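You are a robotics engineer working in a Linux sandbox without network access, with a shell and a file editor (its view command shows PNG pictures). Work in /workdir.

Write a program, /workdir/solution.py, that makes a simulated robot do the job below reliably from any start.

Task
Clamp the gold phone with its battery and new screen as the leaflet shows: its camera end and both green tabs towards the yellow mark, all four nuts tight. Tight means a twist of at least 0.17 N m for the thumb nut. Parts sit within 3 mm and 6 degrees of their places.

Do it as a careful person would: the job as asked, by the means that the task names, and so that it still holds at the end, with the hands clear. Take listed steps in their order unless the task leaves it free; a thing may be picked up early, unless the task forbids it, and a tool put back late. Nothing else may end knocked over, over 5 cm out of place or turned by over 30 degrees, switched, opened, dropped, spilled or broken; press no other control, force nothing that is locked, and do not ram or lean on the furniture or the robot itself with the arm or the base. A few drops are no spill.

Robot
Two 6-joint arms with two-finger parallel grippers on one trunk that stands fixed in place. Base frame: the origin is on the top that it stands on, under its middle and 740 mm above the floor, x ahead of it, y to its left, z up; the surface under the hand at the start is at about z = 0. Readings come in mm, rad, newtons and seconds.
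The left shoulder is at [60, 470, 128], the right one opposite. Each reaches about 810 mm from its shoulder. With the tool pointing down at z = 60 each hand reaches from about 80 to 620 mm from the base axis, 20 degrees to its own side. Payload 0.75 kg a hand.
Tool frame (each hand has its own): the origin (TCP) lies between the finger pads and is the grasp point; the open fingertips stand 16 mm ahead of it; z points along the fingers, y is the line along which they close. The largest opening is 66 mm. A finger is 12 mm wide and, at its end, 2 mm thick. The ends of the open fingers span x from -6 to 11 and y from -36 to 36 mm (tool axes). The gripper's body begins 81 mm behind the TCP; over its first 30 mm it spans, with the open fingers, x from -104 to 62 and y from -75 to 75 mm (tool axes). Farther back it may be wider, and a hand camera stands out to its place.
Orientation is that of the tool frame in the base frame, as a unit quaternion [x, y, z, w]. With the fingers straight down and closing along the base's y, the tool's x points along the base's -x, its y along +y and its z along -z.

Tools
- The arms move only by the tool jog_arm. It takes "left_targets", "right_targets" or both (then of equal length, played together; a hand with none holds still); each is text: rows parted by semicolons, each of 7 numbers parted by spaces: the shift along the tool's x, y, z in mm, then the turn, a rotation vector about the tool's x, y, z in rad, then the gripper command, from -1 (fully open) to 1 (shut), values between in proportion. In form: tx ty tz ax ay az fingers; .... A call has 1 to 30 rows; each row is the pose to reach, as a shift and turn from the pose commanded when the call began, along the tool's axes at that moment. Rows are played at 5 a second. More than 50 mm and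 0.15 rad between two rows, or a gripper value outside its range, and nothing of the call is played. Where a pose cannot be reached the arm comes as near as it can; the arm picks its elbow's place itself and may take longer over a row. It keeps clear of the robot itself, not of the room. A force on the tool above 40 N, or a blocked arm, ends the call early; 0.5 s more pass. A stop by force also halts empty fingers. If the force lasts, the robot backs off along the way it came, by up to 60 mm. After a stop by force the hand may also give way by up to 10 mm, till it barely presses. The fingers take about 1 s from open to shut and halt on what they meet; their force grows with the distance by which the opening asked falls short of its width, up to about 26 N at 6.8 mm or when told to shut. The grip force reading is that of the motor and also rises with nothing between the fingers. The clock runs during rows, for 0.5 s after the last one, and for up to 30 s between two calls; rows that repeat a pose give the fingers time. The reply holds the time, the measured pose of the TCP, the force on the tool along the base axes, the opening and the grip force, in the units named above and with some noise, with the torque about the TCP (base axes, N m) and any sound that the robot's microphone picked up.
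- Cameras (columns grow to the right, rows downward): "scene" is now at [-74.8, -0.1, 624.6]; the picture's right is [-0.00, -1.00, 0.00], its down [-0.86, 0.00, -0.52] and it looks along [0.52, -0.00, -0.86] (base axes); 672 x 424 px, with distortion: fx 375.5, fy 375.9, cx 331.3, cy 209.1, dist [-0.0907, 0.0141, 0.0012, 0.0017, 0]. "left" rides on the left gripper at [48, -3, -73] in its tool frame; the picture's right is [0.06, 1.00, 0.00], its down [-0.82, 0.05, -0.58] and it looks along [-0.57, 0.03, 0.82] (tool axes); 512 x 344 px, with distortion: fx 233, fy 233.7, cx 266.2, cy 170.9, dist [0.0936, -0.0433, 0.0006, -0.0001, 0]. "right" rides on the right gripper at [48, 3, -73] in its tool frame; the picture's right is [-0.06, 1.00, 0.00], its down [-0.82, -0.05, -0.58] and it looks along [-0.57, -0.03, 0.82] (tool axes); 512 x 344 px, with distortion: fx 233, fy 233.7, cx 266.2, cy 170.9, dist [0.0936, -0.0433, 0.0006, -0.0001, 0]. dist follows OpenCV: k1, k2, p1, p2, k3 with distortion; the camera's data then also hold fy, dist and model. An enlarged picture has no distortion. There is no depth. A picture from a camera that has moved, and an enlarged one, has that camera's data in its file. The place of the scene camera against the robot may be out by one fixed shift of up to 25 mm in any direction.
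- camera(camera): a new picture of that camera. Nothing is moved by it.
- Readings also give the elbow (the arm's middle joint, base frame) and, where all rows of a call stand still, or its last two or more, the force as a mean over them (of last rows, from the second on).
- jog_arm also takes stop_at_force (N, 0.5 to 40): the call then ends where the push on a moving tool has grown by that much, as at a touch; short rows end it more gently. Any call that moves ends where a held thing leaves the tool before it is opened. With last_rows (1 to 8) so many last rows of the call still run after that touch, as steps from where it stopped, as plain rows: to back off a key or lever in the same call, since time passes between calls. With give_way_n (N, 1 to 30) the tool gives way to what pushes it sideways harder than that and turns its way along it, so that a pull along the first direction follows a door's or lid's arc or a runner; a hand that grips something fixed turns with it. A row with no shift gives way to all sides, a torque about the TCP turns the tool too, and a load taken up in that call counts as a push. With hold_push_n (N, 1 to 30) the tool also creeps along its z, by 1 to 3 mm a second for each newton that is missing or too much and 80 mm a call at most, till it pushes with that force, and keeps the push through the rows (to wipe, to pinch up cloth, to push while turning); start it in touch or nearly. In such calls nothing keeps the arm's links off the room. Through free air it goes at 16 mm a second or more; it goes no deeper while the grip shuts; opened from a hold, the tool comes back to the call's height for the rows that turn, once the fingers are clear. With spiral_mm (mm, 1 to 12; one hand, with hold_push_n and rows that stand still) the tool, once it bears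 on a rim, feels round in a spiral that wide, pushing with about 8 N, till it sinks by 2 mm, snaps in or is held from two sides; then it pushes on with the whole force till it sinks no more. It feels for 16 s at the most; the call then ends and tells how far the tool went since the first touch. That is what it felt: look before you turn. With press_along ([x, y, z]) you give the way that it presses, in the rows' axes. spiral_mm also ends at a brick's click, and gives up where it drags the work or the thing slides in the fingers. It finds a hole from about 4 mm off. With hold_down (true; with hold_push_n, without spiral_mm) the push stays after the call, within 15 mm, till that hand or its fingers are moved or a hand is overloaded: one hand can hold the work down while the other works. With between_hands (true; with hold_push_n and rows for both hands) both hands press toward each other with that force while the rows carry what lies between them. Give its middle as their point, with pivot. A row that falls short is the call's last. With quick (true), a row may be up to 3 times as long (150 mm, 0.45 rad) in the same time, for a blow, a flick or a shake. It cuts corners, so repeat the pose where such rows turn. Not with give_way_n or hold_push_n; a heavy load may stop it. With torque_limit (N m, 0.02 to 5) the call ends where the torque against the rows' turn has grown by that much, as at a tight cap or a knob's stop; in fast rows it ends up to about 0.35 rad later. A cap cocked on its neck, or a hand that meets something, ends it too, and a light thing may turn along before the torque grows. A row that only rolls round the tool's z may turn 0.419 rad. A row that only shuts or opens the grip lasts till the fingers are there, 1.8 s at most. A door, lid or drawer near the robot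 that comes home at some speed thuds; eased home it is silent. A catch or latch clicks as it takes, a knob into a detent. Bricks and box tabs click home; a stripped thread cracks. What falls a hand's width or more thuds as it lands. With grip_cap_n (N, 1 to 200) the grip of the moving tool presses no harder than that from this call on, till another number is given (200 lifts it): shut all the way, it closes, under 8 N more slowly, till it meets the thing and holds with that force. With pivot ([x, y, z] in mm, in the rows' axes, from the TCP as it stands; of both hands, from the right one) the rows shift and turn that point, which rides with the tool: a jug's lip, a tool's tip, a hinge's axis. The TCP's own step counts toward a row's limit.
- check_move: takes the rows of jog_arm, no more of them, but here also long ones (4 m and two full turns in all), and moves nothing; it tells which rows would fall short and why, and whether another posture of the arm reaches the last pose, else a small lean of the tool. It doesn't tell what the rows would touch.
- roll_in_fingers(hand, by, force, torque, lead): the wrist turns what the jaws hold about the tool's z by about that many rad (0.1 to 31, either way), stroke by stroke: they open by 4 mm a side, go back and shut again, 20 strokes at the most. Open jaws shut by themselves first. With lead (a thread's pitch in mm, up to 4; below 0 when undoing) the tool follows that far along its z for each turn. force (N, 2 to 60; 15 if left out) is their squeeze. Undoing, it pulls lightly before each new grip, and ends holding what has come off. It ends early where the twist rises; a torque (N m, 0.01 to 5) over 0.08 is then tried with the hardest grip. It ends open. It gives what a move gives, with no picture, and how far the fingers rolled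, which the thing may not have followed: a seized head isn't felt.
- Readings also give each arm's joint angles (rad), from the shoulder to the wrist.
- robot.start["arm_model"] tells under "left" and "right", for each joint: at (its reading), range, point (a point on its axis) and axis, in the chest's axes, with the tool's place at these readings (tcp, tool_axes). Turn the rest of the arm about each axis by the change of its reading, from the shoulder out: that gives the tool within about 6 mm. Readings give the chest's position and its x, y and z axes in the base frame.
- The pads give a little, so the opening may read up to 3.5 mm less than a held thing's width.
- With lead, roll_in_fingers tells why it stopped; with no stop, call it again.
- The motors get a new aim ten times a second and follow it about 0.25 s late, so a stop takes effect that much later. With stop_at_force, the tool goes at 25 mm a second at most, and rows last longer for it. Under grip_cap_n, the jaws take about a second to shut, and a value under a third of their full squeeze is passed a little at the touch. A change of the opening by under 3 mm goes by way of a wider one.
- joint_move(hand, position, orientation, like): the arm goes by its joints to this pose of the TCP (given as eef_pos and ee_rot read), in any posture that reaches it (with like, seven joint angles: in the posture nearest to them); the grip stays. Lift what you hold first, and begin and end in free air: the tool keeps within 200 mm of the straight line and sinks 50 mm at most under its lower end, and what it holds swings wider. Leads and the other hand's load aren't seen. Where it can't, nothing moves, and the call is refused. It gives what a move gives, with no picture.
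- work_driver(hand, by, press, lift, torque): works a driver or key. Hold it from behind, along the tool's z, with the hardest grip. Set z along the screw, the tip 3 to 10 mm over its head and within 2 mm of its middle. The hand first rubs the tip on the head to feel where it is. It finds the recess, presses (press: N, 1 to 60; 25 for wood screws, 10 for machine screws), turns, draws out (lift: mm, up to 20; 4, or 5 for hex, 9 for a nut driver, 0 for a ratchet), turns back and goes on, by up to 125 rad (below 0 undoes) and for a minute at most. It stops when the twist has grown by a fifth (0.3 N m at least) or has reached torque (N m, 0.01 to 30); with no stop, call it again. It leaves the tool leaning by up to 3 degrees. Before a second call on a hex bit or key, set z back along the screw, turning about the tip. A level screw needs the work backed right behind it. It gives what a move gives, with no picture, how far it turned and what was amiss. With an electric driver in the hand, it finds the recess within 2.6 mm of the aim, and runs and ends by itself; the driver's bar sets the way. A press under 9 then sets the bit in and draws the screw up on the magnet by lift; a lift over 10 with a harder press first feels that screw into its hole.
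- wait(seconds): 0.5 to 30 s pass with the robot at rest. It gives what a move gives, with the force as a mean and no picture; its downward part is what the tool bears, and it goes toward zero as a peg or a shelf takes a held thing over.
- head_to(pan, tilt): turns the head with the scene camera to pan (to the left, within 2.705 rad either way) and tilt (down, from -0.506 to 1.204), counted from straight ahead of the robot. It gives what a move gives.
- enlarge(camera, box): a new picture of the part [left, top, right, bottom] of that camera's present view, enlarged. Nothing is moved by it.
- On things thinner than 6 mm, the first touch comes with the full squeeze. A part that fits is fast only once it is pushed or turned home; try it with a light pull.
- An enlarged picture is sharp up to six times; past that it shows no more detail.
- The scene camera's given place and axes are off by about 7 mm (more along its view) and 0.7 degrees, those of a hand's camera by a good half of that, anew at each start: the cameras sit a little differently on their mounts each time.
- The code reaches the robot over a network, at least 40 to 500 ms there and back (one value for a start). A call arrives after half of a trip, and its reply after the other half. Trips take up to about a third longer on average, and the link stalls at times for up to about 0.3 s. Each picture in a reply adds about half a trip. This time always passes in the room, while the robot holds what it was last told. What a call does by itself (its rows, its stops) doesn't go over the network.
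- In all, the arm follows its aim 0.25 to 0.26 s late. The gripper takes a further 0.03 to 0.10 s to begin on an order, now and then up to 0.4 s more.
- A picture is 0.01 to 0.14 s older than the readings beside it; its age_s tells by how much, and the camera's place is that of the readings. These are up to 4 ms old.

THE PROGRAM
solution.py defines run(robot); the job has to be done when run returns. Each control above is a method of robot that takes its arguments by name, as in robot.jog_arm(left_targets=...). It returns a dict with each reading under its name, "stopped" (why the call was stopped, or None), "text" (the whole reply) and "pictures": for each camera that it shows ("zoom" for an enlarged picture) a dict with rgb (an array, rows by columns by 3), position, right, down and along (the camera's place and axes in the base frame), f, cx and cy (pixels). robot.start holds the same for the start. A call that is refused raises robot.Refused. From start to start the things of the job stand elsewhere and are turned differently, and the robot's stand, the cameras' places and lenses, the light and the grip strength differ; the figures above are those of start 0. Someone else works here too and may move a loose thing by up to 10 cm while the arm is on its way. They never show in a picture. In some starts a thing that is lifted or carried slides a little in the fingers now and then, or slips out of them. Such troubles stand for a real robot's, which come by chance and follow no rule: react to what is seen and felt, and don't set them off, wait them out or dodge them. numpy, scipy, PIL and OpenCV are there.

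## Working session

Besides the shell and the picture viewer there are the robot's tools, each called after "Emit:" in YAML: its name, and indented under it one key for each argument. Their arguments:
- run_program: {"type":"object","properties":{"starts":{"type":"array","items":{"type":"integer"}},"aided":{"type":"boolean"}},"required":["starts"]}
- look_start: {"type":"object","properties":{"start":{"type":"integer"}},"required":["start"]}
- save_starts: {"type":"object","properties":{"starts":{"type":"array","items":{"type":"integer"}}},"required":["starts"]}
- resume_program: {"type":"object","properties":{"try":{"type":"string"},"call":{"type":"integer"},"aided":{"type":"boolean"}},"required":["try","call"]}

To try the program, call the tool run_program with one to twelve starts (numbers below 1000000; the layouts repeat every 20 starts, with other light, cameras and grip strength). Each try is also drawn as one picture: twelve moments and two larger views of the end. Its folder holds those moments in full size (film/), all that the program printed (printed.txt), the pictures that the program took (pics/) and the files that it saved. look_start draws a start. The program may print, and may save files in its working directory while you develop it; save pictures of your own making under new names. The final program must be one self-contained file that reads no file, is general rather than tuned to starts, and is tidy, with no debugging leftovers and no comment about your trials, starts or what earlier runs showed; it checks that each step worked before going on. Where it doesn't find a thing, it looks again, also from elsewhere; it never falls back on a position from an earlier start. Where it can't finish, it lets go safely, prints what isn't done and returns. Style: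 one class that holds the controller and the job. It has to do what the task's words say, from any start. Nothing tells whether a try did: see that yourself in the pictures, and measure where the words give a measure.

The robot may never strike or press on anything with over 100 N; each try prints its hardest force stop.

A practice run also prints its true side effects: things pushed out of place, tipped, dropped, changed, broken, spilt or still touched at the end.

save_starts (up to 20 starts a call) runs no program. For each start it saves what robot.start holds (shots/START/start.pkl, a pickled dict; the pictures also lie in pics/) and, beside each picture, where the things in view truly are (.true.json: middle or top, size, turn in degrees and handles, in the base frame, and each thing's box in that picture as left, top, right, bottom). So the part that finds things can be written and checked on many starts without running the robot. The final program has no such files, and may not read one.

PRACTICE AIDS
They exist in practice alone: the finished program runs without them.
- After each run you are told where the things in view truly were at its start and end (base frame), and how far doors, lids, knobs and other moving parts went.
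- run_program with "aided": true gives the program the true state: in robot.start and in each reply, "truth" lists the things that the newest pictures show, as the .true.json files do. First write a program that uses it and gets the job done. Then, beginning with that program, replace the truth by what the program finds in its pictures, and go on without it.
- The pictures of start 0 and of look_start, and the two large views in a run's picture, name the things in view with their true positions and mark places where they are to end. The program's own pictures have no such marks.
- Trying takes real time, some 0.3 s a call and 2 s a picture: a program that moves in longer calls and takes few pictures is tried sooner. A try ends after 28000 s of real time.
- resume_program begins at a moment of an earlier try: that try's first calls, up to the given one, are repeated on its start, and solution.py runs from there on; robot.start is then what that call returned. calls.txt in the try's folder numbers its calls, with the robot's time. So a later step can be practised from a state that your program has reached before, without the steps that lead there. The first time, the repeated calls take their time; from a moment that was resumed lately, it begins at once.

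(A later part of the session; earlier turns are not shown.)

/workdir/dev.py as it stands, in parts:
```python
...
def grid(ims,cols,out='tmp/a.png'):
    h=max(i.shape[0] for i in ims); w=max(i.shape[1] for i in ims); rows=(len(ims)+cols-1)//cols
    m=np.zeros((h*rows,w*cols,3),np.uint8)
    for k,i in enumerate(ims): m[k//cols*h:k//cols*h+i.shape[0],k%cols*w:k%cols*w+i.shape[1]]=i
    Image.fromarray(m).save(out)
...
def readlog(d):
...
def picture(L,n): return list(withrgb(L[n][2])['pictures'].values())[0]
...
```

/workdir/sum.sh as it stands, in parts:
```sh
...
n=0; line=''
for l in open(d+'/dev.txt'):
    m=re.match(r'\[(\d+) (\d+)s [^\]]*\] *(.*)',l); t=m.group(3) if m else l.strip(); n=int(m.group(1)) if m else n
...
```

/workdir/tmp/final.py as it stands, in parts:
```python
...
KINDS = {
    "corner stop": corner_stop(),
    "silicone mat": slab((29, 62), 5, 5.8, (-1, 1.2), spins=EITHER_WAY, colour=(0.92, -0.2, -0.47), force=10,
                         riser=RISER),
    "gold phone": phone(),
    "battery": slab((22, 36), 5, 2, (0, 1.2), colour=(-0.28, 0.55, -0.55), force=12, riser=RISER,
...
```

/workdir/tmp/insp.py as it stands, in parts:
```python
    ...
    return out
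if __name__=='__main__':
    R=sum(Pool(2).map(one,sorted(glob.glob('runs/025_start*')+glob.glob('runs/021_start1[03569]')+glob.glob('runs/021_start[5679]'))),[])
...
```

Emit:
run_program:
  starts: [60,61,62,63,64,65,66,67,68,69,70,71]
  aided: true

```text
start 60: the program ran to its end; ended at 973 s after 393 calls; force stops 0; side effects: none; picture: runs/027_start60/film.png
truly, at the start (base frame, mm): corner stop middle [167.0, 97.0, 14.0], turned -136.0 degrees; corner stop middle [368.0, -148.0, 22.0], turned -116.0 degrees; corner stop middle [435.0, -394.0, 14.0], turned -113.0 degrees; corner stop middle [326.0, -230.0, 22.0], turned -11.0 degrees; silicone mat middle [277.0, 411.0, 19.0], turned -90.0 degrees; blue battery middle [372.0, 256.0, 18.0], turned -90.0 degrees; gold phone body middle [277.0, 256.0, 20.0], turned -90.0 degrees; new screen middle [467.0, 256.0, 18.0], turned -90.0 degrees; foam pad middle [372.0, 411.0, 20.0], turned -90.0 degrees; pressure plate middle [528.0, 479.0, 22.0], turned -118.0 degrees; cross bar middle [205.0, -360.0, 10.0], turned 27.0 degrees; cross bar middle [537.0, -239.0, 11.0], turned 141.0 degrees; buffer ring middle [474.0, -167.0, 13.0], turned -7.0 degrees; buffer ring middle [192.0, -142.0, 5.0], turned -178.0 degrees; buffer ring middle [200.0, -66.0, 5.0], turned -180.0 degrees; buffer ring middle [393.0, -320.0, 13.0], turned 119.0 degrees
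truly, at the end (base frame, mm): corner stop middle [400.0, 112.0, 34.0], turned 0.0 degrees; corner stop middle [344.0, -10.0, 34.0], turned -178.0 degrees; corner stop middle [400.0, -10.0, 34.0], turned -90.0 degrees; corner stop middle [344.0, 112.0, 34.0], turned 90.0 degrees; silicone mat middle [372.0, 51.0, 23.0], turned -90.0 degrees; gold phone body middle [372.0, 52.0, 29.0], turned -90.0 degrees; new screen middle [372.0, 51.0, 34.0], turned -90.0 degrees; foam pad middle [372.0, 51.0, 40.0], turned -90.0 degrees; pressure plate middle [528.0, 479.0, 22.0], turned -118.0 degrees; cross bar middle [205.0, -360.0, 10.0], turned 27.0 degrees; cross bar middle [537.0, -239.0, 11.0], turned 141.0 degrees; buffer ring middle [474.0, -167.0, 13.0], turned -7.0 degrees; buffer ring middle [192.0, -142.0, 5.0], turned -178.0 degrees; buffer ring middle [200.0, -66.0, 5.0], turned -180.0 degrees; buffer ring middle [393.0, -320.0, 13.0], turned 119.0 degrees; thumb nut middle [311.0, -336.0, 15.0], turned 71.0 degrees
Trying again: the corner stop is not where it was.
Trying again: dropped.
Trying again: dropped.
Trying again: dropped.
Trying again: no foam pad lies where it can be gripped.
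Trying again: no foam pad lies where it can be gripped.
Trying again: no foam pad lies where it can be gripped.
Trying again: no foam pad lies where it can be gripped.
Trying again: no foam pad lies where it can be gripped.
Trying again: no foam pad lies where it can be gripped.

start 61: the program ran to its end; ended at 582 s after 264 calls; force stops 0; side effects: none; picture: runs/027_start61/film.png
truly, at the start (base frame, mm): corner stop middle [324.0, -246.0, 22.0], turned 119.0 degrees; corner stop middle [338.0, -96.0, 22.0], turned -86.0 degrees; corner stop middle [243.0, -262.0, 22.0], turned 78.0 degrees; corner stop middle [425.0, -284.0, 22.0], turned 92.0 degrees; silicone mat middle [277.0, 411.0, 19.0], turned -90.0 degrees; blue battery middle [372.0, 256.0, 18.0], turned -90.0 degrees; gold phone body middle [277.0, 256.0, 20.0], turned -90.0 degrees; new screen middle [467.0, 256.0, 18.0], turned -90.0 degrees; foam pad middle [372.0, 411.0, 20.0], turned -90.0 degrees; pressure plate middle [509.0, 497.0, 21.0], turned 116.0 degrees; cross bar middle [284.0, -157.0, 13.0], turned 160.0 degrees; cross bar middle [532.0, -247.0, 11.0], turned -20.0 degrees; buffer ring middle [377.0, -263.0, 13.0], turned 29.0 degrees; buffer ring middle [182.0, -206.0, 5.0], turned -75.0 degrees; buffer ring middle [353.0, -329.0, 13.0], turned -96.0 degrees; buffer ring middle [263.0, -322.0, 13.0], turned -136.0 degrees
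truly, at the end (base frame, mm): corner stop middle [344.0, -10.0, 34.0], turned 179.0 degrees; corner stop middle [400.0, -10.0, 34.0], turned -90.0 degrees; corner stop middle [344.0, 112.0, 34.0], turned 90.0 degrees; silicone mat middle [372.0, 51.0, 36.0], turned -92.0 degrees; blue battery middle [372.0, 256.0, 18.0], turned -90.0 degrees; gold phone body middle [277.0, 256.0, 20.0], turned -90.0 degrees; new screen middle [467.0, 256.0, 18.0], turned -90.0 degrees; foam pad middle [372.0, 411.0, 20.0], turned -90.0 degrees; cross bar middle [284.0, -157.0, 13.0], turned 160.0 degrees; cross bar middle [533.0, -247.0, 11.0], turned -20.0 degrees; buffer ring middle [377.0, -263.0, 13.0], turned 29.0 degrees; buffer ring middle [182.0, -206.0, 5.0], turned -75.0 degrees; buffer ring middle [353.0, -329.0, 13.0], turned -96.0 degrees; buffer ring middle [263.0, -322.0, 13.0], turned -136.0 degrees; thumb nut middle [248.0, 82.0, 15.0], turned 126.0 degrees; thumb nut middle [482.0, -351.0, 12.0], turned 7.0 degrees
Trying again: dropped.
Trying again: stopped in row 30 (left hand): the held thing left the tool; the commanded pose is now the measured one.
Trying again: no silicone mat lies where it can be gripped.
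Trying again: no silicone mat lies where it can be gripped.
Trying again: no silicone mat lies where it can be gripped.
Trying again: no silicone mat lies where it can be gripped.

start 62: the program ran to its end; ended at 603 s after 256 calls; force stops 0; side effects: none; picture: runs/027_start62/film.png
truly, at the start (base frame, mm): corner stop middle [361.0, -379.0, 22.0], turned -165.0 degrees; corner stop middle [106.0, -107.0, 14.0], turned 29.0 degrees; corner stop middle [453.0, -414.0, 14.0], turned 163.0 degrees; corner stop middle [426.0, -325.0, 22.0], turned 6.0 degrees; silicone mat middle [227.0, 361.0, 19.0], turned -90.0 degrees; blue battery middle [322.0, 206.0, 18.0], turned -90.0 degrees; gold phone body middle [227.0, 206.0, 20.0], turned -90.0 degrees; new screen middle [417.0, 206.0, 18.0], turned -90.0 degrees; foam pad middle [322.0, 361.0, 20.0], turned -90.0 degrees; pressure plate middle [503.0, 351.0, 19.0], turned 62.0 degrees; cross bar middle [378.0, -200.0, 13.0], turned 90.0 degrees; cross bar middle [559.0, -276.0, 5.0], turned -157.0 degrees; buffer ring middle [166.0, 19.0, 8.0], turned -85.0 degrees; buffer ring middle [425.0, 17.0, 13.0], turned 122.0 degrees; buffer ring middle [422.0, -177.0, 13.0], turned -58.0 degrees; buffer ring middle [225.0, -323.0, 13.0], turned 132.0 degrees
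truly, at the end (base frame, mm): corner stop middle [350.0, -60.0, 34.0], turned -90.0 degrees; corner stop middle [350.0, 62.0, 34.0], turned 0.0 degrees; corner stop middle [294.0, -60.0, 34.0], turned 180.0 degrees; corner stop middle [294.0, 62.0, 34.0], turned 90.0 degrees; silicone mat middle [322.0, 1.0, 23.0], turned -90.0 degrees; blue battery middle [329.0, 16.0, 35.0], turned -62.0 degrees; gold phone body middle [322.0, 0.0, 29.0], turned -90.0 degrees; new screen middle [417.0, 206.0, 18.0], turned -90.0 degrees; foam pad middle [322.0, 361.0, 20.0], turned -90.0 degrees; pressure plate middle [503.0, 351.0, 19.0], turned 62.0 degrees; cross bar middle [378.0, -200.0, 13.0], turned 90.0 degrees; cross bar middle [559.0, -276.0, 5.0], turned -157.0 degrees; buffer ring middle [166.0, 19.0, 8.0], turned -85.0 degrees; buffer ring middle [425.0, 17.0, 13.0], turned 122.0 degrees; buffer ring middle [422.0, -177.0, 13.0], turned -58.0 degrees; buffer ring middle [225.0, -323.0, 13.0], turned 132.0 degrees
Trying again: dropped.
Trying again: no battery lies where it can be gripped.
Trying again: no battery lies where it can be gripped.
Trying again: no battery lies where it can be gripped.
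Trying again: no battery lies where it can be gripped.
Trying again: no battery lies where it can be gripped.
Trying again: no battery lies where it can be gripped.

start 63: the program ran to its end; ended at 386 s after 161 calls; force stops 3, the hardest at 49 N; side effects: none; picture: runs/027_start63/film.png
truly, at the start (base frame, mm): corner stop middle [442.0, -147.0, 22.0], turned -77.0 degrees; corner stop middle [395.0, -414.0, 13.0], turned -179.0 degrees; corner stop middle [449.0, -338.0, 22.0], turned -114.0 degrees; corner stop middle [216.0, -213.0, 22.0], turned 54.0 degrees; silicone mat middle [227.0, 361.0, 19.0], turned -90.0 degrees; blue battery middle [322.0, 206.0, 18.0], turned -90.0 degrees; gold phone body middle [227.0, 206.0, 20.0], turned -90.0 degrees; new screen middle [417.0, 206.0, 18.0], turned -90.0 degrees; foam pad middle [322.0, 361.0, 20.0], turned -90.0 degrees; pressure plate middle [489.0, 348.0, 19.0], turned -70.0 degrees; cross bar middle [278.0, -342.0, 13.0], turned 82.0 degrees; cross bar middle [349.0, -176.0, 13.0], turned -70.0 degrees; buffer ring middle [218.0, 22.0, 13.0], turned 124.0 degrees; buffer ring middle [119.0, -208.0, 5.0], turned 87.0 degrees; buffer ring middle [170.0, -195.0, 9.0], turned 109.0 degrees; buffer ring middle [124.0, -83.0, 5.0], turned 113.0 degrees
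truly, at the end (base frame, mm): corner stop middle [350.0, 62.0, 34.0], turned 0.0 degrees; corner stop middle [466.0, -470.0, 13.0], turned 177.0 degrees; corner stop middle [350.0, -60.0, 34.0], turned -90.0 degrees; corner stop middle [294.0, -60.0, 34.0], turned -180.0 degrees; silicone mat middle [227.0, 361.0, 19.0], turned -90.0 degrees; blue battery middle [322.0, 206.0, 18.0], turned -90.0 degrees; gold phone body middle [227.0, 206.0, 20.0], turned -90.0 degrees; new screen middle [417.0, 206.0, 18.0], turned -90.0 degrees; foam pad middle [322.0, 361.0, 20.0], turned -90.0 degrees; pressure plate middle [489.0, 348.0, 19.0], turned -71.0 degrees; cross bar middle [278.0, -342.0, 13.0], turned 82.0 degrees; cross bar middle [349.0, -176.0, 13.0], turned -70.0 degrees; buffer ring middle [218.0, 22.0, 13.0], turned 124.0 degrees; buffer ring middle [119.0, -208.0, 5.0], turned 87.0 degrees; buffer ring middle [170.0, -195.0, 9.0], turned 109.0 degrees; buffer ring middle [124.0, -83.0, 5.0], turned 113.0 degrees
Trying again: the corner stop is not where it was.
Trying again: stopped in row 22 (right hand): the force on the tool passed its limit at 40 N (the readings are from after the stop); the commanded pose is now the measured one.
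Trying again: stopped in row 21 (right hand): the arm was blocked (hand on something outside); the commanded pose is now the measured one.
Trying again: stopped in row 21 (right hand): the arm was blocked (hand on something outside); the commanded pose is now the measured one.
Trying again: stopped in row 22 (right hand): the force on the tool passed its limit at 49 N (the readings are from after the stop); the commanded pose is now the measured one.
Trying again: stopped in row 20 (right hand): the arm was blocked (hand on something outside); the commanded pose is now the measured one.
Trying again: stopped in row 22 (right hand): the force on the tool passed its limit at 40 N (the readings are from after the stop); the commanded pose is now the measured one.

start 64: the program ran to its end; ended at 1679 s after 623 calls; force stops 0; side effects: none; picture: runs/027_start64/film.png
truly, at the start (base frame, mm): corner stop middle [187.0, -341.0, 14.0], turned -163.0 degrees; corner stop middle [371.0, -284.0, 22.0], turned 65.0 degrees; corner stop middle [500.0, -300.0, 22.0], turned -65.0 degrees; corner stop middle [567.0, -255.0, 14.0], turned -18.0 degrees; silicone mat middle [277.0, 411.0, 19.0], turned -90.0 degrees; blue battery middle [372.0, 256.0, 18.0], turned -90.0 degrees; gold phone body middle [277.0, 256.0, 20.0], turned -90.0 degrees; new screen middle [467.0, 256.0, 18.0], turned -90.0 degrees; foam pad middle [372.0, 411.0, 20.0], turned -90.0 degrees; pressure plate middle [534.0, 456.0, 19.0], turned 83.0 degrees; cross bar middle [199.0, -203.0, 9.0], turned 109.0 degrees; cross bar middle [492.0, -194.0, 13.0], turned -90.0 degrees; buffer ring middle [164.0, 94.0, 5.0], turned 6.0 degrees; buffer ring middle [403.0, -371.0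, 5.0], turned 36.0 degrees; buffer ring middle [415.0, -176.0, 13.0], turned 31.0 degrees; buffer ring middle [247.0, -56.0, 13.0], turned -62.0 degrees
truly, at the end (base frame, mm): corner stop middle [400.0, 112.0, 34.0], turned 0.0 degrees; corner stop middle [344.0, -10.0, 34.0], turned 180.0 degrees; corner stop middle [400.0, -10.0, 34.0], turned -90.0 degrees; corner stop middle [381.0, 96.0, 28.0], turned -40.0 degrees; silicone mat middle [277.0, 411.0, 19.0], turned -90.0 degrees; blue battery middle [372.0, 256.0, 18.0], turned -90.0 degrees; gold phone body middle [277.0, 256.0, 20.0], turned -90.0 degrees; new screen middle [467.0, 256.0, 18.0], turned -90.0 degrees; foam pad middle [372.0, 411.0, 20.0], turned -90.0 degrees; pressure plate middle [534.0, 456.0, 19.0], turned 84.0 degrees; cross bar middle [199.0, -203.0, 9.0], turned 109.0 degrees; cross bar middle [492.0, -194.0, 13.0], turned -90.0 degrees; buffer ring middle [164.0, 94.0, 5.0], turned 6.0 degrees; buffer ring middle [403.0, -371.0, 5.0], turned 36.0 degrees; buffer ring middle [415.0, -176.0, 13.0], turned 31.0 degrees; buffer ring middle [247.0, -56.0, 13.0], turned -62.0 degrees
Trying again: dropped.
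Trying again: the corner stop is not where it was.
Trying again: the corner stop is not where it was.
Trying again: no corner stop lies where it can be gripped.
Trying again: no corner stop lies where it can be gripped.
Trying again: no corner stop lies where it can be gripped.
Trying again: no corner stop lies where it can be gripped.
Trying again: no corner stop lies where it can be gripped.
Trying again: the corner stop is not where it was.
Trying again: no corner stop lies where it can be gripped.

start 65: the program ran to its end; ended at 1105 s after 407 calls; force stops 0; side effects: none; picture: runs/027_start65/film.png
truly, at the start (base frame, mm): corner stop middle [181.0, 117.0, 14.0], turned 108.0 degrees; corner stop middle [187.0, 54.0, 14.0], turned 62.0 degrees; corner stop middle [112.0, -13.0, 14.0], turned 15.0 degrees; corner stop middle [274.0, -328.0, 22.0], turned -170.0 degrees; silicone mat middle [277.0, 411.0, 19.0], turned -90.0 degrees; blue battery middle [372.0, 256.0, 18.0], turned -90.0 degrees; gold phone body middle [277.0, 256.0, 20.0], turned -90.0 degrees; new screen middle [467.0, 256.0, 18.0], turned -90.0 degrees; foam pad middle [372.0, 411.0, 20.0], turned -90.0 degrees; pressure plate middle [493.0, 475.0, 26.0], turned 91.0 degrees; cross bar middle [434.0, -375.0, 10.0], turned -108.0 degrees; cross bar middle [467.0, -239.0, 13.0], turned 143.0 degrees; buffer ring middle [446.0, -163.0, 13.0], turned 174.0 degrees; buffer ring middle [258.0, 6.0, 13.0], turned 94.0 degrees; buffer ring middle [432.0, -93.0, 13.0], turned -106.0 degrees; buffer ring middle [193.0, -151.0, 5.0], turned -151.0 degrees
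truly, at the end (base frame, mm): corner stop middle [401.0, 112.0, 34.0], turned 0.0 degrees; corner stop middle [344.0, -10.0, 34.0], turned -180.0 degrees; corner stop middle [401.0, -10.0, 34.0], turned -90.0 degrees; corner stop middle [344.0, 112.0, 34.0], turned 90.0 degrees; silicone mat middle [373.0, 51.0, 23.0], turned -90.0 degrees; gold phone body middle [372.0, 51.0, 29.0], turned -90.0 degrees; new screen middle [372.0, 51.0, 34.0], turned -90.0 degrees; foam pad middle [372.0, 411.0, 20.0], turned -90.0 degrees; pressure plate middle [493.0, 476.0, 26.0], turned 91.0 degrees; cross bar middle [434.0, -376.0, 10.0], turned -108.0 degrees; cross bar middle [467.0, -239.0, 13.0], turned 143.0 degrees; buffer ring middle [446.0, -163.0, 13.0], turned 174.0 degrees; buffer ring middle [258.0, 6.0, 13.0], turned 94.0 degrees; buffer ring middle [432.0, -93.0, 13.0], turned -106.0 degrees; buffer ring middle [193.0, -151.0, 5.0], turned -151.0 degrees; thumb nut middle [471.0, -108.0, 15.0], turned 73.0 degrees
Trying again: dropped.
Trying again: stopped in row 8 (left hand): the held thing left the tool; the commanded pose is now the measured one.
Trying again: dropped.
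Trying again: no battery lies where it can be gripped.
Trying again: no battery lies where it can be gripped.
Trying again: stopped in row 4 (left hand): the held thing left the tool; the commanded pose is now the measured one.
Trying again: dropped.
Trying again: the new screen has slipped.
Trying again: no new screen lies where it can be gripped.

start 66: the program ran to its end; ended at 1028 s after 396 calls; force stops 0; side effects: none; picture: runs/027_start66/film.png
truly, at the start (base frame, mm): corner stop middle [167.0, -29.0, 14.0], turned 94.0 degrees; corner stop middle [183.0, -219.0, 14.0], turned 86.0 degrees; corner stop middle [541.0, -182.0, 14.0], turned -118.0 degrees; corner stop middle [430.0, -288.0, 22.0], turned 70.0 degrees; silicone mat middle [277.0, 411.0, 19.0], turned -90.0 degrees; blue battery middle [372.0, 256.0, 18.0], turned -90.0 degrees; gold phone body middle [277.0, 256.0, 20.0], turned -90.0 degrees; new screen middle [467.0, 256.0, 18.0], turned -90.0 degrees; foam pad middle [372.0, 411.0, 20.0], turned -90.0 degrees; pressure plate middle [546.0, 449.0, 18.0], turned -87.0 degrees; cross bar middle [407.0, -157.0, 13.0], turned 23.0 degrees; cross bar middle [492.0, -194.0, 13.0], turned -90.0 degrees; buffer ring middle [273.0, -330.0, 13.0], turned 79.0 degrees; buffer ring middle [237.0, 90.0, 13.0], turned 73.0 degrees; buffer ring middle [485.0, -63.0, 13.0], turned -169.0 degrees; buffer ring middle [314.0, -79.0, 13.0], turned -153.0 degrees
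truly, at the end (base frame, mm): corner stop middle [401.0, -10.0, 34.0], turned -90.0 degrees; corner stop middle [401.0, 112.0, 34.0], turned 0.0 degrees; corner stop middle [344.0, 112.0, 34.0], turned 90.0 degrees; corner stop middle [344.0, -10.0, 34.0], turned -179.0 degrees; silicone mat middle [373.0, 51.0, 23.0], turned -90.0 degrees; gold phone body middle [373.0, 51.0, 29.0], turned -90.0 degrees; new screen middle [372.0, 51.0, 34.0], turned -90.0 degrees; foam pad middle [372.0, 411.0, 20.0], turned -90.0 degrees; pressure plate middle [547.0, 449.0, 18.0], turned -88.0 degrees; cross bar middle [407.0, -157.0, 13.0], turned 23.0 degrees; cross bar middle [492.0, -194.0, 13.0], turned -90.0 degrees; buffer ring middle [273.0, -330.0, 13.0], turned 79.0 degrees; buffer ring middle [237.0, 90.0, 13.0], turned 73.0 degrees; buffer ring middle [485.0, -63.0, 13.0], turned -169.0 degrees; buffer ring middle [314.0, -79.0, 13.0], turned -153.0 degrees; thumb nut middle [175.0, -147.0, 7.0], turned -100.0 degrees
Trying again: dropped.
Trying again: dropped.
Trying again: dropped.
Trying again: dropped.
Trying again: the fingers do not meet the new screen as they should.
Trying again: the fingers do not meet the new screen as they should.
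Trying again: the new screen has slipped.

start 67: the program ran to its end; ended at 749 s after 266 calls; force stops 0; side effects: none; picture: runs/027_start67/film.png
truly, at the start (base frame, mm): corner stop middle [372.0, -388.0, 14.0], turned 144.0 degrees; corner stop middle [318.0, -78.0, 22.0], turned -177.0 degrees; corner stop middle [272.0, 92.0, 22.0], turned -94.0 degrees; corner stop middle [583.0, -283.0, 14.0], turned 119.0 degrees; silicone mat middle [277.0, 411.0, 19.0], turned -90.0 degrees; blue battery middle [372.0, 256.0, 18.0], turned -90.0 degrees; gold phone body middle [277.0, 256.0, 20.0], turned -90.0 degrees; new screen middle [467.0, 256.0, 18.0], turned -90.0 degrees; foam pad middle [372.0, 411.0, 20.0], turned -90.0 degrees; pressure plate middle [520.0, 389.0, 22.0], turned 102.0 degrees; cross bar middle [245.0, -108.0, 13.0], turned -116.0 degrees; cross bar middle [486.0, -123.0, 13.0], turned 86.0 degrees; buffer ring middle [212.0, 170.0, 5.0], turned -117.0 degrees; buffer ring middle [320.0, -392.0, 5.0], turned 37.0 degrees; buffer ring middle [469.0, 71.0, 13.0], turned 176.0 degrees; buffer ring middle [563.0, -198.0, 5.0], turned -164.0 degrees
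truly, at the end (base frame, mm): corner stop middle [344.0, 112.0, 34.0], turned 90.0 degrees; corner stop middle [400.0, -10.0, 34.0], turned -91.0 degrees; corner stop middle [400.0, 112.0, 34.0], turned 0.0 degrees; corner stop middle [344.0, -10.0, 34.0], turned -180.0 degrees; silicone mat middle [371.0, 51.0, 23.0], turned -90.0 degrees; blue battery middle [372.0, 256.0, 18.0], turned -90.0 degrees; gold phone body middle [372.0, 51.0, 29.0], turned -90.0 degrees; new screen middle [467.0, 256.0, 18.0], turned -90.0 degrees; foam pad middle [372.0, 411.0, 20.0], turned -90.0 degrees; pressure plate middle [520.0, 389.0, 22.0], turned 102.0 degrees; cross bar middle [245.0, -108.0, 13.0], turned -116.0 degrees; cross bar middle [486.0, -123.0, 13.0], turned 86.0 degrees; buffer ring middle [212.0, 170.0, 5.0], turned -117.0 degrees; buffer ring middle [320.0, -392.0, 5.0], turned 37.0 degrees; buffer ring middle [469.0, 71.0, 13.0], turned 176.0 degrees; buffer ring middle [563.0, -198.0, 5.0], turned -164.0 degrees
Trying again: the corner stop is not where it was.
Trying again: dropped.
Trying again: no gold phone lies where it can be gripped.
Trying again: no gold phone lies where it can be gripped.
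Trying again: no gold phone lies where it can be gripped.
Trying again: no gold phone lies where it can be gripped.
Trying again: no gold phone lies where it can be gripped.
Trying again: no gold phone lies where it can be gripped.

start 68: the program ran to its end; ended at 938 s after 321 calls; force stops 0; side effects: none; picture: runs/027_start68/film.png
truly, at the start (base frame, mm): corner stop middle [211.0, -3.0, 14.0], turned -98.0 degrees; corner stop middle [140.0, -61.0, 14.0], turned -49.0 degrees; corner stop middle [198.0, -282.0, 14.0], turned -79.0 degrees; corner stop middle [497.0, -85.0, 22.0], turned 71.0 degrees; silicone mat middle [277.0, 361.0, 19.0], turned -90.0 degrees; blue battery middle [372.0, 206.0, 18.0], turned -90.0 degrees; gold phone body middle [277.0, 206.0, 20.0], turned -90.0 degrees; new screen middle [467.0, 206.0, 18.0], turned -90.0 degrees; foam pad middle [372.0, 361.0, 20.0], turned -90.0 degrees; pressure plate middle [514.0, 373.0, 25.0], turned 29.0 degrees; cross bar middle [246.0, -448.0, 5.0], turned 146.0 degrees; cross bar middle [516.0, -294.0, 13.0], turned -102.0 degrees; buffer ring middle [319.0, -269.0, 13.0], turned 146.0 degrees; buffer ring middle [194.0, 90.0, 5.0], turned -115.0 degrees; buffer ring middle [221.0, -116.0, 9.0], turned -153.0 degrees; buffer ring middle [375.0, -197.0, 13.0], turned 106.0 degrees
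truly, at the end (base frame, mm): corner stop middle [401.0, 62.0, 34.0], turned 0.0 degrees; corner stop middle [344.0, -60.0, 34.0], turned 180.0 degrees; corner stop middle [344.0, 62.0, 34.0], turned 90.0 degrees; silicone mat middle [372.0, 2.0, 23.0], turned -90.0 degrees; blue battery middle [372.0, -11.0, 30.0], turned -90.0 degrees; gold phone body middle [372.0, 0.0, 29.0], turned -90.0 degrees; new screen middle [373.0, 2.0, 34.0], turned -90.0 degrees; foam pad middle [372.0, 361.0, 20.0], turned -90.0 degrees; pressure plate middle [515.0, 373.0, 25.0], turned 29.0 degrees; cross bar middle [246.0, -448.0, 5.0], turned 146.0 degrees; cross bar middle [516.0, -294.0, 13.0], turned -102.0 degrees; buffer ring middle [319.0, -269.0, 13.0], turned 146.0 degrees; buffer ring middle [194.0, 90.0, 5.0], turned -115.0 degrees; buffer ring middle [221.0, -115.0, 9.0], turned -151.0 degrees; thumb nut middle [259.0, -328.0, 15.0], turned 84.0 degrees; thumb nut middle [455.0, -274.0, 15.0], turned 81.0 degrees
Trying again: dropped.
Trying again: dropped.
Trying again: no new screen lies where it can be gripped.
Trying again: the fingers do not meet the new screen as they should.
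Trying again: no new screen lies where it can be gripped.

start 69: the program ran to its end; ended at 1257 s after 403 calls; force stops 0; side effects: none; picture: runs/027_start69/film.png
truly, at the start (base frame, mm): corner stop middle [488.0, 2.0, 22.0], turned -137.0 degrees; corner stop middle [536.0, -382.0, 14.0], turned 65.0 degrees; corner stop middle [233.0, -23.0, 22.0], turned 69.0 degrees; corner stop middle [150.0, -9.0, 14.0], turned 172.0 degrees; silicone mat middle [277.0, 411.0, 19.0], turned -90.0 degrees; blue battery middle [372.0, 256.0, 18.0], turned -90.0 degrees; gold phone body middle [277.0, 256.0, 20.0], turned -90.0 degrees; new screen middle [467.0, 256.0, 18.0], turned -90.0 degrees; foam pad middle [372.0, 411.0, 20.0], turned -90.0 degrees; pressure plate middle [494.0, 400.0, 28.0], turned 16.0 degrees; cross bar middle [266.0, -372.0, 10.0], turned -91.0 degrees; cross bar middle [622.0, -254.0, 5.0], turned 131.0 degrees; buffer ring middle [480.0, -47.0, 13.0], turned 88.0 degrees; buffer ring middle [255.0, 122.0, 13.0], turned 60.0 degrees; buffer ring middle [219.0, -303.0, 9.0], turned 82.0 degrees; buffer ring middle [120.0, -144.0, 5.0], turned 71.0 degrees
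truly, at the end (base frame, mm): corner stop middle [344.0, 112.0, 34.0], turned 90.0 degrees; corner stop middle [400.0, 112.0, 34.0], turned 0.0 degrees; corner stop middle [400.0, -10.0, 34.0], turned -90.0 degrees; corner stop middle [344.0, -10.0, 34.0], turned 180.0 degrees; silicone mat middle [373.0, 52.0, 23.0], turned -90.0 degrees; blue battery middle [373.0, 38.0, 30.0], turned -90.0 degrees; gold phone body middle [373.0, 50.0, 29.0], turned -90.0 degrees; new screen middle [371.0, 79.0, 44.0], turned -92.0 degrees; foam pad middle [372.0, 411.0, 20.0], turned -90.0 degrees; pressure plate middle [495.0, 400.0, 28.0], turned 16.0 degrees; cross bar middle [266.0, -373.0, 10.0], turned -91.0 degrees; cross bar middle [622.0, -254.0, 5.0], turned 131.0 degrees; buffer ring middle [480.0, -47.0, 13.0], turned 88.0 degrees; buffer ring middle [255.0, 122.0, 13.0], turned 60.0 degrees; buffer ring middle [219.0, -303.0, 9.0], turned 81.0 degrees; buffer ring middle [120.0, -144.0, 5.0], turned 71.0 degrees
Trying again: dropped.
Trying again: no silicone mat lies where it can be gripped.
Trying again: no silicone mat lies where it can be gripped.
Trying again: no silicone mat lies where it can be gripped.
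Trying again: no silicone mat lies where it can be gripped.
Trying again: dropped.
Trying again: dropped.
Trying again: no new screen lies where it can be gripped.
Trying again: no new screen lies where it can be gripped.
Trying again: no new screen lies where it can be gripped.
Trying again: no new screen lies where it can be gripped.
Trying again: no new screen lies where it can be gripped.
Trying again: no new screen lies where it can be gripped.

start 70: the program ran to its end; ended at 936 s after 293 calls; force stops 0; side effects: none; picture: runs/027_start70/film.png
truly, at the start (base frame, mm): corner stop middle [240.0, -49.0, 22.0], turned -140.0 degrees; corner stop middle [428.0, -326.0, 22.0], turned 33.0 degrees; corner stop middle [119.0, -317.0, 14.0], turned -119.0 degrees; corner stop middle [477.0, -392.0, 14.0], turned -52.0 degrees; silicone mat middle [277.0, 411.0, 19.0], turned -90.0 degrees; blue battery middle [372.0, 256.0, 18.0], turned -90.0 degrees; gold phone body middle [277.0, 256.0, 20.0], turned -90.0 degrees; new screen middle [467.0, 256.0, 18.0], turned -90.0 degrees; foam pad middle [372.0, 411.0, 20.0], turned -90.0 degrees; pressure plate middle [552.0, 392.0, 19.0], turned 23.0 degrees; cross bar middle [442.0, -194.0, 13.0], turned -90.0 degrees; cross bar middle [540.0, -235.0, 11.0], turned -174.0 degrees; buffer ring middle [325.0, -221.0, 13.0], turned 142.0 degrees; buffer ring middle [186.0, -167.0, 5.0], turned 144.0 degrees; buffer ring middle [219.0, -363.0, 5.0], turned -55.0 degrees; buffer ring middle [337.0, -123.0, 13.0], turned 137.0 degrees
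truly, at the end (base frame, mm): corner stop middle [344.0, -10.0, 34.0], turned 180.0 degrees; corner stop middle [400.0, -10.0, 34.0], turned -90.0 degrees; corner stop middle [344.0, 112.0, 34.0], turned 90.0 degrees; corner stop middle [400.0, 112.0, 34.0], turned 0.0 degrees; silicone mat middle [372.0, 52.0, 23.0], turned -90.0 degrees; blue battery middle [372.0, 256.0, 18.0], turned -90.0 degrees; gold phone body middle [371.0, 50.0, 29.0], turned -90.0 degrees; new screen middle [467.0, 256.0, 18.0], turned -90.0 degrees; foam pad middle [372.0, 411.0, 20.0], turned -90.0 degrees; pressure plate middle [552.0, 392.0, 19.0], turned 23.0 degrees; cross bar middle [442.0, -194.0, 13.0], turned -90.0 degrees; cross bar middle [540.0, -235.0, 11.0], turned -174.0 degrees; buffer ring middle [325.0, -221.0, 13.0], turned 142.0 degrees; buffer ring middle [186.0, -167.0, 5.0], turned 144.0 degrees; buffer ring middle [219.0, -363.0, 5.0], turned -55.0 degrees; buffer ring middle [337.0, -123.0, 13.0], turned 137.0 degrees
Trying again: the corner stop is not where it was.
Trying again: dropped.
Trying again: no gold phone lies where it can be gripped.
Trying again: no gold phone lies where it can be gripped.
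Trying again: no gold phone lies where it can be gripped.
Trying again: no gold phone lies where it can be gripped.
Trying again: no gold phone lies where it can be gripped.
Trying again: no gold phone lies where it can be gripped.

start 71: the program ran to its end; ended at 691 s after 327 calls; force stops 1, the hardest at 40 N; side effects: none; picture: runs/027_start71/film.png
truly, at the start (base frame, mm): corner stop middle [190.0, 172.0, 14.0], turned -65.0 degrees; corner stop middle [365.0, -317.0, 22.0], turned 27.0 degrees; corner stop middle [489.0, -121.0, 22.0], turned -53.0 degrees; corner stop middle [65.0, -251.0, 14.0], turned -3.0 degrees; silicone mat middle [277.0, 411.0, 19.0], turned -90.0 degrees; blue battery middle [372.0, 256.0, 18.0], turned -90.0 degrees; gold phone body middle [277.0, 256.0, 20.0], turned -90.0 degrees; new screen middle [467.0, 256.0, 18.0], turned -90.0 degrees; foam pad middle [372.0, 411.0, 20.0], turned -90.0 degrees; pressure plate middle [550.0, 403.0, 19.0], turned 27.0 degrees; cross bar middle [442.0, -194.0, 13.0], turned -90.0 degrees; cross bar middle [501.0, -251.0, 13.0], turned -100.0 degrees; buffer ring middle [312.0, -377.0, 5.0], turned 130.0 degrees; buffer ring middle [312.0, -208.0, 13.0], turned 39.0 degrees; buffer ring middle [606.0, -196.0, 5.0], turned 32.0 degrees; buffer ring middle [94.0, -13.0, 5.0], turned -68.0 degrees
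truly, at the end (base frame, mm): corner stop middle [397.0, 115.0, 34.0], turned -2.0 degrees; corner stop middle [336.0, -4.0, 34.0], turned 178.0 degrees; corner stop middle [342.0, 117.0, 34.0], turned 87.0 degrees; corner stop middle [392.0, -6.0, 34.0], turned -94.0 degrees; silicone mat middle [162.0, 113.0, 3.0], turned 120.0 degrees; blue battery middle [372.0, 256.0, 18.0], turned -90.0 degrees; new screen middle [467.0, 256.0, 18.0], turned -90.0 degrees; foam pad middle [372.0, 411.0, 20.0], turned -90.0 degrees; pressure plate middle [551.0, 403.0, 19.0], turned 27.0 degrees; cross bar middle [442.0, -194.0, 13.0], turned -90.0 degrees; cross bar middle [501.0, -251.0, 13.0], turned -100.0 degrees; buffer ring middle [312.0, -377.0, 5.0], turned 130.0 degrees; buffer ring middle [312.0, -208.0, 13.0], turned 39.0 degrees; buffer ring middle [606.0, -196.0, 5.0], turned 32.0 degrees; buffer ring middle [94.0, -13.0, 5.0], turned -68.0 degrees; thumb nut middle [71.0, -66.0, 7.0], turned -34.0 degrees
Trying again: dropped.
Trying again: a pose is out of reach.
Trying again: stopped in row 5 (left hand): the force on the tool passed its limit at 40 N (the readings are from after the stop); the commanded pose is now the measured one.
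Trying again: stopped in row 2 (left hand): the held thing left the tool; the commanded pose is now the measured one.
```

```bash
cd /workdir; for s in 60 61 62 63 64 65 66 67 68 69 70 71; do ./sum.sh 27 $s | sed 's/advance no [a-z ]* lies where it[a-z ]*/nogrip/g; s/advance dropped//g; s/seat dropped//g; s/ s0\.[01][0-9] S20/ S20/' | python3 -c "
import sys,re
l=sys.stdin.read().strip(); i=l.find('##'); i=l.rfind('|',0,i) if i>0 else 0; print(l[:3],l[i:][:900])"; done
```

```text
60  |92 1r: ##100 1 [27. -63. 90.] <101 > s0.18 S20 |107 1r c10 t90 L30 stage: |126 1r L15:~v |145 2l: ##156 2 [23. 63. 93.] <157 > s0.20 S20 |163 2l c9 t89 L29 stage: |178 2l:~v |200 3l:~v |224 4l:X~v |255 5l:~v |275 6l:v |295 7l:~v |319 8l: ##328 8 [-0. -0. 82.] <329 > S20 N341+ <341 nogrip> S20 s0.40 N347- <347 nogrip> S20 N359+ <359 nogrip> S20 N370+ <370 nogrip> S20 N381+ <381 nogrip> S20 N393+ <393 nogrip> GAVE UP the foam pad could not be put on END 393 973s
61  |193 4l: ##202 4 [-3. 32. 103.] <203 > S20 |208 4l c10 t16 stage: |222 4l: <231 seat stopped in row 30 (left hand): the held thing le> S20 N242+ <242 nogrip> S20 N252+ <252 nogrip> S20 N258- <258 nogrip> S20 N264- <264 nogrip> GAVE UP the silicone mat could not be put on END 264 582s
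62  |221 6l: ##230 6 [-3. 17. 88.] <231 > S20 N236- <236 nogrip> S20 s0.18 N240- <240 nogrip> S20 N244- <244 nogrip> S20 N246- <246 nogrip> S20 s0.44 N250- <250 nogrip> S20 s0.21 N256- <256 nogrip> GAVE UP the battery could not be put on END 256 602s
63  63  S20 |61 0r:~v |81 1r:~v |104 2r c3 L15:~v |125 3r c9 t89 L29 stage: s0.09 <129 advance the corner stop is not where it was> s0.14 S20 |134 3r c9 t90 L30 stage: <136 advance stopped in row 22 (right hand): the force on > S20 |139 3r c9 t90 L45 stage: <141 advance stopped in row 21 (right hand): the arm was b> S20 |144 3r c9 t90 L45 stage: <146 advance stopped in row 21 (right hand): the arm was b> S20 |149 3r c14 t90 L30 stage: <151 advance stopped in row 22 (right hand): the force on > S20 |154 3r c14 t90 L45 stage: <156 advance stopped in row 20 (right hand): the arm was b> S20 |159 3r c19 t90 L30 stage: <161 advance stopped in row 22 (right hand): the force on > GAVE UP the corner stop could not be put on END 161 386s
64  |119 2l: ##132 2 [22. 61. 97.] <133 > s0.13 s0.06 S20 |155 2l c27 t89 L14 stage: s0.41 <158 advance the corner stop is not where it was> s0.17 s0.14 S20 |179 2l c2: s0.25 <183 advance the corner stop is not where it was> s0.16 s0.13 s0.21 s0.14 s0.25 S20 |236 2r c4 L15 stage: |250 2l:~v s0.09 N276- <276 nogrip> s0.18 s0.11 s0.12 s0.20 s0.48 s0.16 s0.20 s0.19 S19 <367 nogrip> s0.19 s0.14 s0.17 S20 s0.32 N398- <398 nogrip> s0.19 s0.11 s0.19 s0.21 s0.48 S20 s0.06 N456- <456 nogrip> s0.18 s0.12 s0.11 s0.20 s0.44 s0.15 s0.20 s0.17 S19 <548 nogrip> s0.17 s0.11 S20 |563 3l c3 L15: s0.26 <566 advance the corner stop is not where it was> s0.17 s0.13 s0.17 s0.21 s0.43 S20 s0.03 N623- <623 nogrip> GAVE UP the corner stop could not be put on END 623 1678s
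65  |61 0r: ##70 0 [-30. -65. 92.] <71 > s0.15 S20 |77 0r c26 t90 stage: |91 0r:w~v |116 1r L15:~v |137 2l:~v |160 3r c9 t90 L30 stage: |176 3l:~v |200 4l: <216 settle stopped in row 8 (left hand): the held thing l> S20 |226 5l:~v |247 6l: ##256 6 [-11. 44. 98.] <257 > S20 |271 6r c7 t9 L17: |275 6l c6 t8: N279- <279 nogrip> S20 N299+ <299 nogrip> S20 |312 6l c6:v |332 7l: <339 pick stopped in row 4 (left hand): the held thing lef> S20 |348 7l c3 stage: |350 7l c2 t16 L16: ##359 7 [0. 0. 81.] <360 > S20 |369 7l c4 t25 L29: |371 7l c5 t23 L27: <384 seat the new screen has slipped> S20 s0.45 N397- <397 nogrip> S20 |405 7l c5 t24 L28: GAVE UP the new screen could not be put on END 407 1104s
66  |123 2l: ##134 2 [30. 57. 89.] <135 > s0.18 S20 |141 2l c9 t89 L29 stage: |156 2l:~v |178 3r c5 L15 stage: |194 3l:w~v |219 4l: ##230 4 [-2. 7. 82.] <231 > S20 |236 4l c1 t13 L13:w~v |258 5l:w~v |279 6l: ##288 6 [-1. -5. 72.] <289 > S20 |303 6l c1:v |327 7l: ##338 7 [-0. 1. 82.] <339 > S20 |344 7l c16 t26 L26 stage: |346 7l c16 t26 L26 stage: s0.47 <357 pick the fingers do not meet the new screen as they s> S20 |362 7l c5 t25 L26: |364 7r c12 t24 L24 stage: <377 pick the fingers do not meet the new screen as they s> S20 |382 7l c4 t24 L27: |384 7l c6 t24 L28: <396 seat the new screen has slipped> GAVE UP the new screen could not be put on END 396 1028s
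67  |200 5l: ##211 5 [-5. 6. 86.] <212 > S20 s0.44 N219- <219 nogrip> S20 N232+ <232 nogrip> S20 N243+ <243 nogrip> S20 s0.35 N249- <249 nogrip> S20 s0.37 N255- <255 nogrip> S20 N266+ <266 nogrip> GAVE UP the gold phone could not be put on END 266 748s
68  |217 6l c1 L15: ##230 6 [-2. -11. 66.] <231 > S20 |245 7l: ##253 7 [-1. -1. 81.] <254 > S20 N274+ <274 nogrip> S20 |284 7r c6 t20 L28: s0.45 <293 pick the fingers do not meet the new screen as they s> S20 N309+ <309 nogrip> S20 |315 7r c5 t25 L26: |317 7r c11 t24 L24 stage: |319 7r c3 t23 L23: s0.50 GAVE UP the new screen could not be put on END 321 937s
69  |195 4l: ##207 4 [-2. 0. 81.] <208 > S20 N215- <215 nogrip> S20 N221- <221 nogrip> S20 N228- <228 nogrip> S20 N235- <235 nogrip> S20 |239 5l:~v |260 6l: ##270 6 [-3. -5. 70.] <271 > S20 |285 6l:Xv |312 7l: ##323 7 [-2. 30. 102.] <324 > S20 s0.23 N337- <337 nogrip> S20 s0.34 N349- <349 nogrip> S20 s0.36 N361- <361 nogrip> S20 s0.35 N373- <373 nogrip> S20 N390+ <390 nogrip> S20 s0.32 N403- <403 nogrip> GAVE UP the new screen could not be put on END 403 1256s
70  |212 5l: ##220 5 [-1. 1. 82.] <221 > S20 s0.29 N234- <234 nogrip> S20 N251+ <251 nogrip> S20 s0.31 N263- <263 nogrip> S20 s0.52 N269- <269 nogrip> S20 s0.44 N281- <281 nogrip> S20 s0.29 N293- <293 nogrip> GAVE UP the gold phone could not be put on END 293 936s
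71  |177 4l: ##186 4 [-4. 7. 86.] <187 > S20 |193 4l c9 t14 L14 stage: |210 4l:XwX~~~XwXwXwXwX <289 settle a pose is out of reach> <292 set_down stopped in row 5 (left hand): the force on t> S20 |304 4l c2: |306 4l c8 stage: <315 set_down stopped in row 2 (left hand): the held thing> S20 |325 4l c3: GAVE UP the silicone mat could not be put on END 327 691s
```

```bash
cd /workdir && cat > tmp/cases.py <<'P'
from dev import *
import re
TN={'gold phone':'gold phone body','battery':'blue battery'}
def cases(run,kinds):
    out=[]
    for d in sorted(glob.glob(f'runs/{run:03d}_start*')):
        L=None
        for l in open(d+'/dev.txt'):
            m=re.match(r'\[(\d+) \d+s [^\]]*\] *ident (\w+) ([a-z ]+) \[(.*)\] up (\S+) merit (\S+)',l)
            if m and m[3] in kinds and int(m[1])>62:
                L=L or readlog(d); n=int(m[1]); T=[x for k in range(n,0,-1) for x in L[k][2].get('truth') or [] if x['name']==TN.get(m[3],m[3])][0]
                out.append(Record(d=d,L=L,n=n,cam=m[2],kind=m[3],at=np.array(m[4].split(),float),up=float(m[5]),merit=float(m[6]),true=T))
    return out
if __name__=='__main__':
    last=None; ims=[]
    for c in cases(27,list(KINDS)[1:6]):
        key=(c.d,c.kind,tuple(np.round(np.array(c.true['centre'])/3)))
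        if key!=last:
            print(f"\n{c.d[-2:]} {c.n} {c.kind[-6:]} true {np.array(c.true['centre']).astype(int)} t{c.true['tilt']}:",end=''); k=0
            im=cv2.resize(picture(c.L,c.n)['rgb'],(336,212),interpolation=cv2.INTER_AREA); cv2.putText(im,f'{c.d[-2:]} {c.n}',(4,20),0,.7,(255,255,0),2); ims.append(im)
        last=key; k+=1
        if k<4: print(f" {c.cam[0]}{c.at.astype(int)}t{np.degrees(np.arccos(c.up)):.0f}m{c.merit}".replace('  ',' '),end='')
    grid(ims,5); print(c.true)
P
python3 -m tmp.cases
```

```text
60 334 am pad true [373  51  40] t0: s[390 37 42]t46m0.66 s[343 48 96]t39m0.66 s[390 37 42]t46m0.66
61 208 ne mat true [372  82  40] t17: s[378 77 40]t16m0.94
61 236 ne mat true [372  52  37] t26: s[374 46 41]t24m0.9 s[374 46 41]t24m0.88 s[374 45 41]t24m0.89
62 236 attery true [329  16  35] t0: s[373 17 23]t8m0.65 s[359 -13 34]t40m0.62 s[373 23 23]t8m0.64
65 226 ne mat true [373  52  23] t0: s[377 53 22]t0m0.95
65 262 attery true [365  89  42] t17: s[376 536 29]t31m0.01 s[304 617 26]t43m0.19 s[351 609 20]t28m0.09
65 303 attery true [367  75  35] t0: s[316 617 26]t43m0.18 s[364 534 29]t30m0.02 s[458 618 26]t42m0.22
65 365 screen true [373  51  34] t0: s[439 410 54]t47m0.51 s[397 50 49]t45m0.42 s[276 408 22]t30m0.31
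66 236 ne mat true [373  56  37] t13: s[371 50 37]t14m0.96
66 294 attery true [371  46  33] t4: s[364 537 29]t30m0.0 s[316 615 27]t44m0.36 s[419 598 25]t22m0.04
66 344 screen true [372  51  34] t0: s[325 32 16]t26m0.61 s[394 41 47]t45m0.41 s[320 58 25]t24m0.72
67 217  phone true [372  51  29] t0: s[362 49 70]t47m0.6 s[363 49 68]t48m0.63 s[365 48 66]t49m0.62
68 236 attery true [372 -12  30] t0: s[388 558 26]t43m0.14 s[723 288 26]t45m0.33 s[717 378 30]t33m0.5
68 259 screen true [371   1  34] t0: s[310 10 48]t14m0.47 s[379 -12 70]t48m0.47 s[427 340 50]t46m0.3
68 314 screen true [373   2  34] t0: s[419 -8 27]t40m0.53 s[327 11 24]t24m0.75
69 213 ne mat true [373  52  23] t0: s[366 47 32]t0m0.87 s[367 47 31]t0m0.89 s[366 47 32]t0m0.87
69 276 attery true [370  45  35] t0: s[378 528 29]t30m0.0 s[309 618 27]t44m0.35 s[349 597 23]t30m0.1
69 329 screen true [371  79  44] t9: s[327 61 24]t24m0.47 s[382 57 68]t45m0.49 s[319 104 41]t41m0.26
70 226  phone true [371  50  29] t0: s[366 37 70]t43m0.48 s[374 42 59]t45m0.55 s[375 59 64]t45m0.22
71 192 ne mat true [372  58  37] t14: s[373 59 40]t14m0.94{'name': 'silicone mat', 'centre': [372.0, 58.0, 37.0], 'size': [124.0, 58.0, 5.0], 'yaw': -88.0, 'tilt': 14, 'foot_top_z': [20.0, 54.0]}
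```

View /workdir/tmp/a.png

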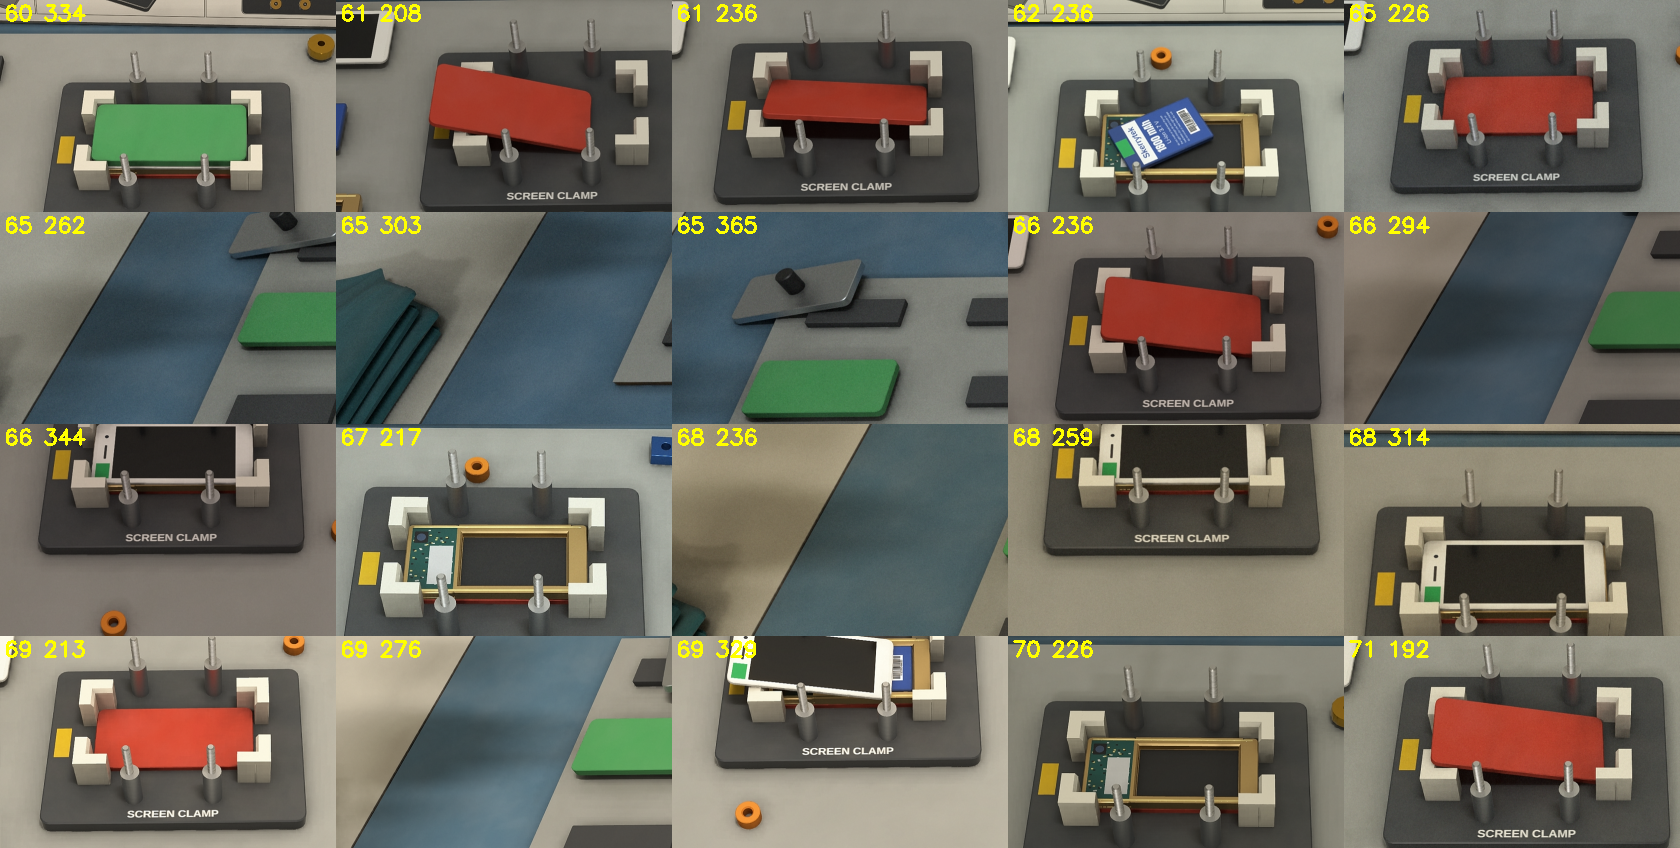

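```bash
cd /workdir && python3 -m tmp.track 27 63 "corner stop" 124 142 | cut -c1-260; python3 -m tmp.pp 27 63 125 127 129 132 137 142; ls runs/027_start63/film | tr '\n' ' '
```

```text
124 [350,62,34]t0 [395,-414,13]t90 [350,-60,34]t0 [294,-60,34]t0 | 
125 | sight  0.82 n 74 [0.1 0.3 1.4 -0.8 1. -0.5]; PLAN 3  right cost 8.8 at [391. -399. 12.] tilt 89 lean 29 60 [132. 77. 3.]
127 [466,-470,13]t90 | 
128 | sight  0.09 n 6 [-10.8 5.6 2.4 1. -0.1 -8.]
129 | ident right  [382. -402. 19.] up 0.88 merit 0.13; SETBACK in advance the  is not where it was
133 | sight  0.14 n 22 [1.7 3.9 0.8 -4.6 0.5 0.6]
134 | ident scene  [462. -470. 12.] up 0.01 merit 1.01; SURVEY 20; PLAN 3  right cost 8.83 at [465. -456. 12.] tilt 90 lean 30 60 [132. 77. 3.]
136 | SETBACK in advance stopped in row 22 (right hand): the force on the tool passed 
139 | SURVEY 20; PLAN 3  right cost 9.08 at [465. -456. 12.] tilt 90 lean 45 45 [132. 77. 3.]
141 | SETBACK in advance stopped in row 21 (right hand): the arm was blocked (hand on 
00_0s.png 01_21s.png 02_49s.png 03_68s.png 04_95s.png 05_121s.png 06_152s.png 07_194s.png 08_244s.png 09_288s.png 10_331s.png 11_386s.png 
```

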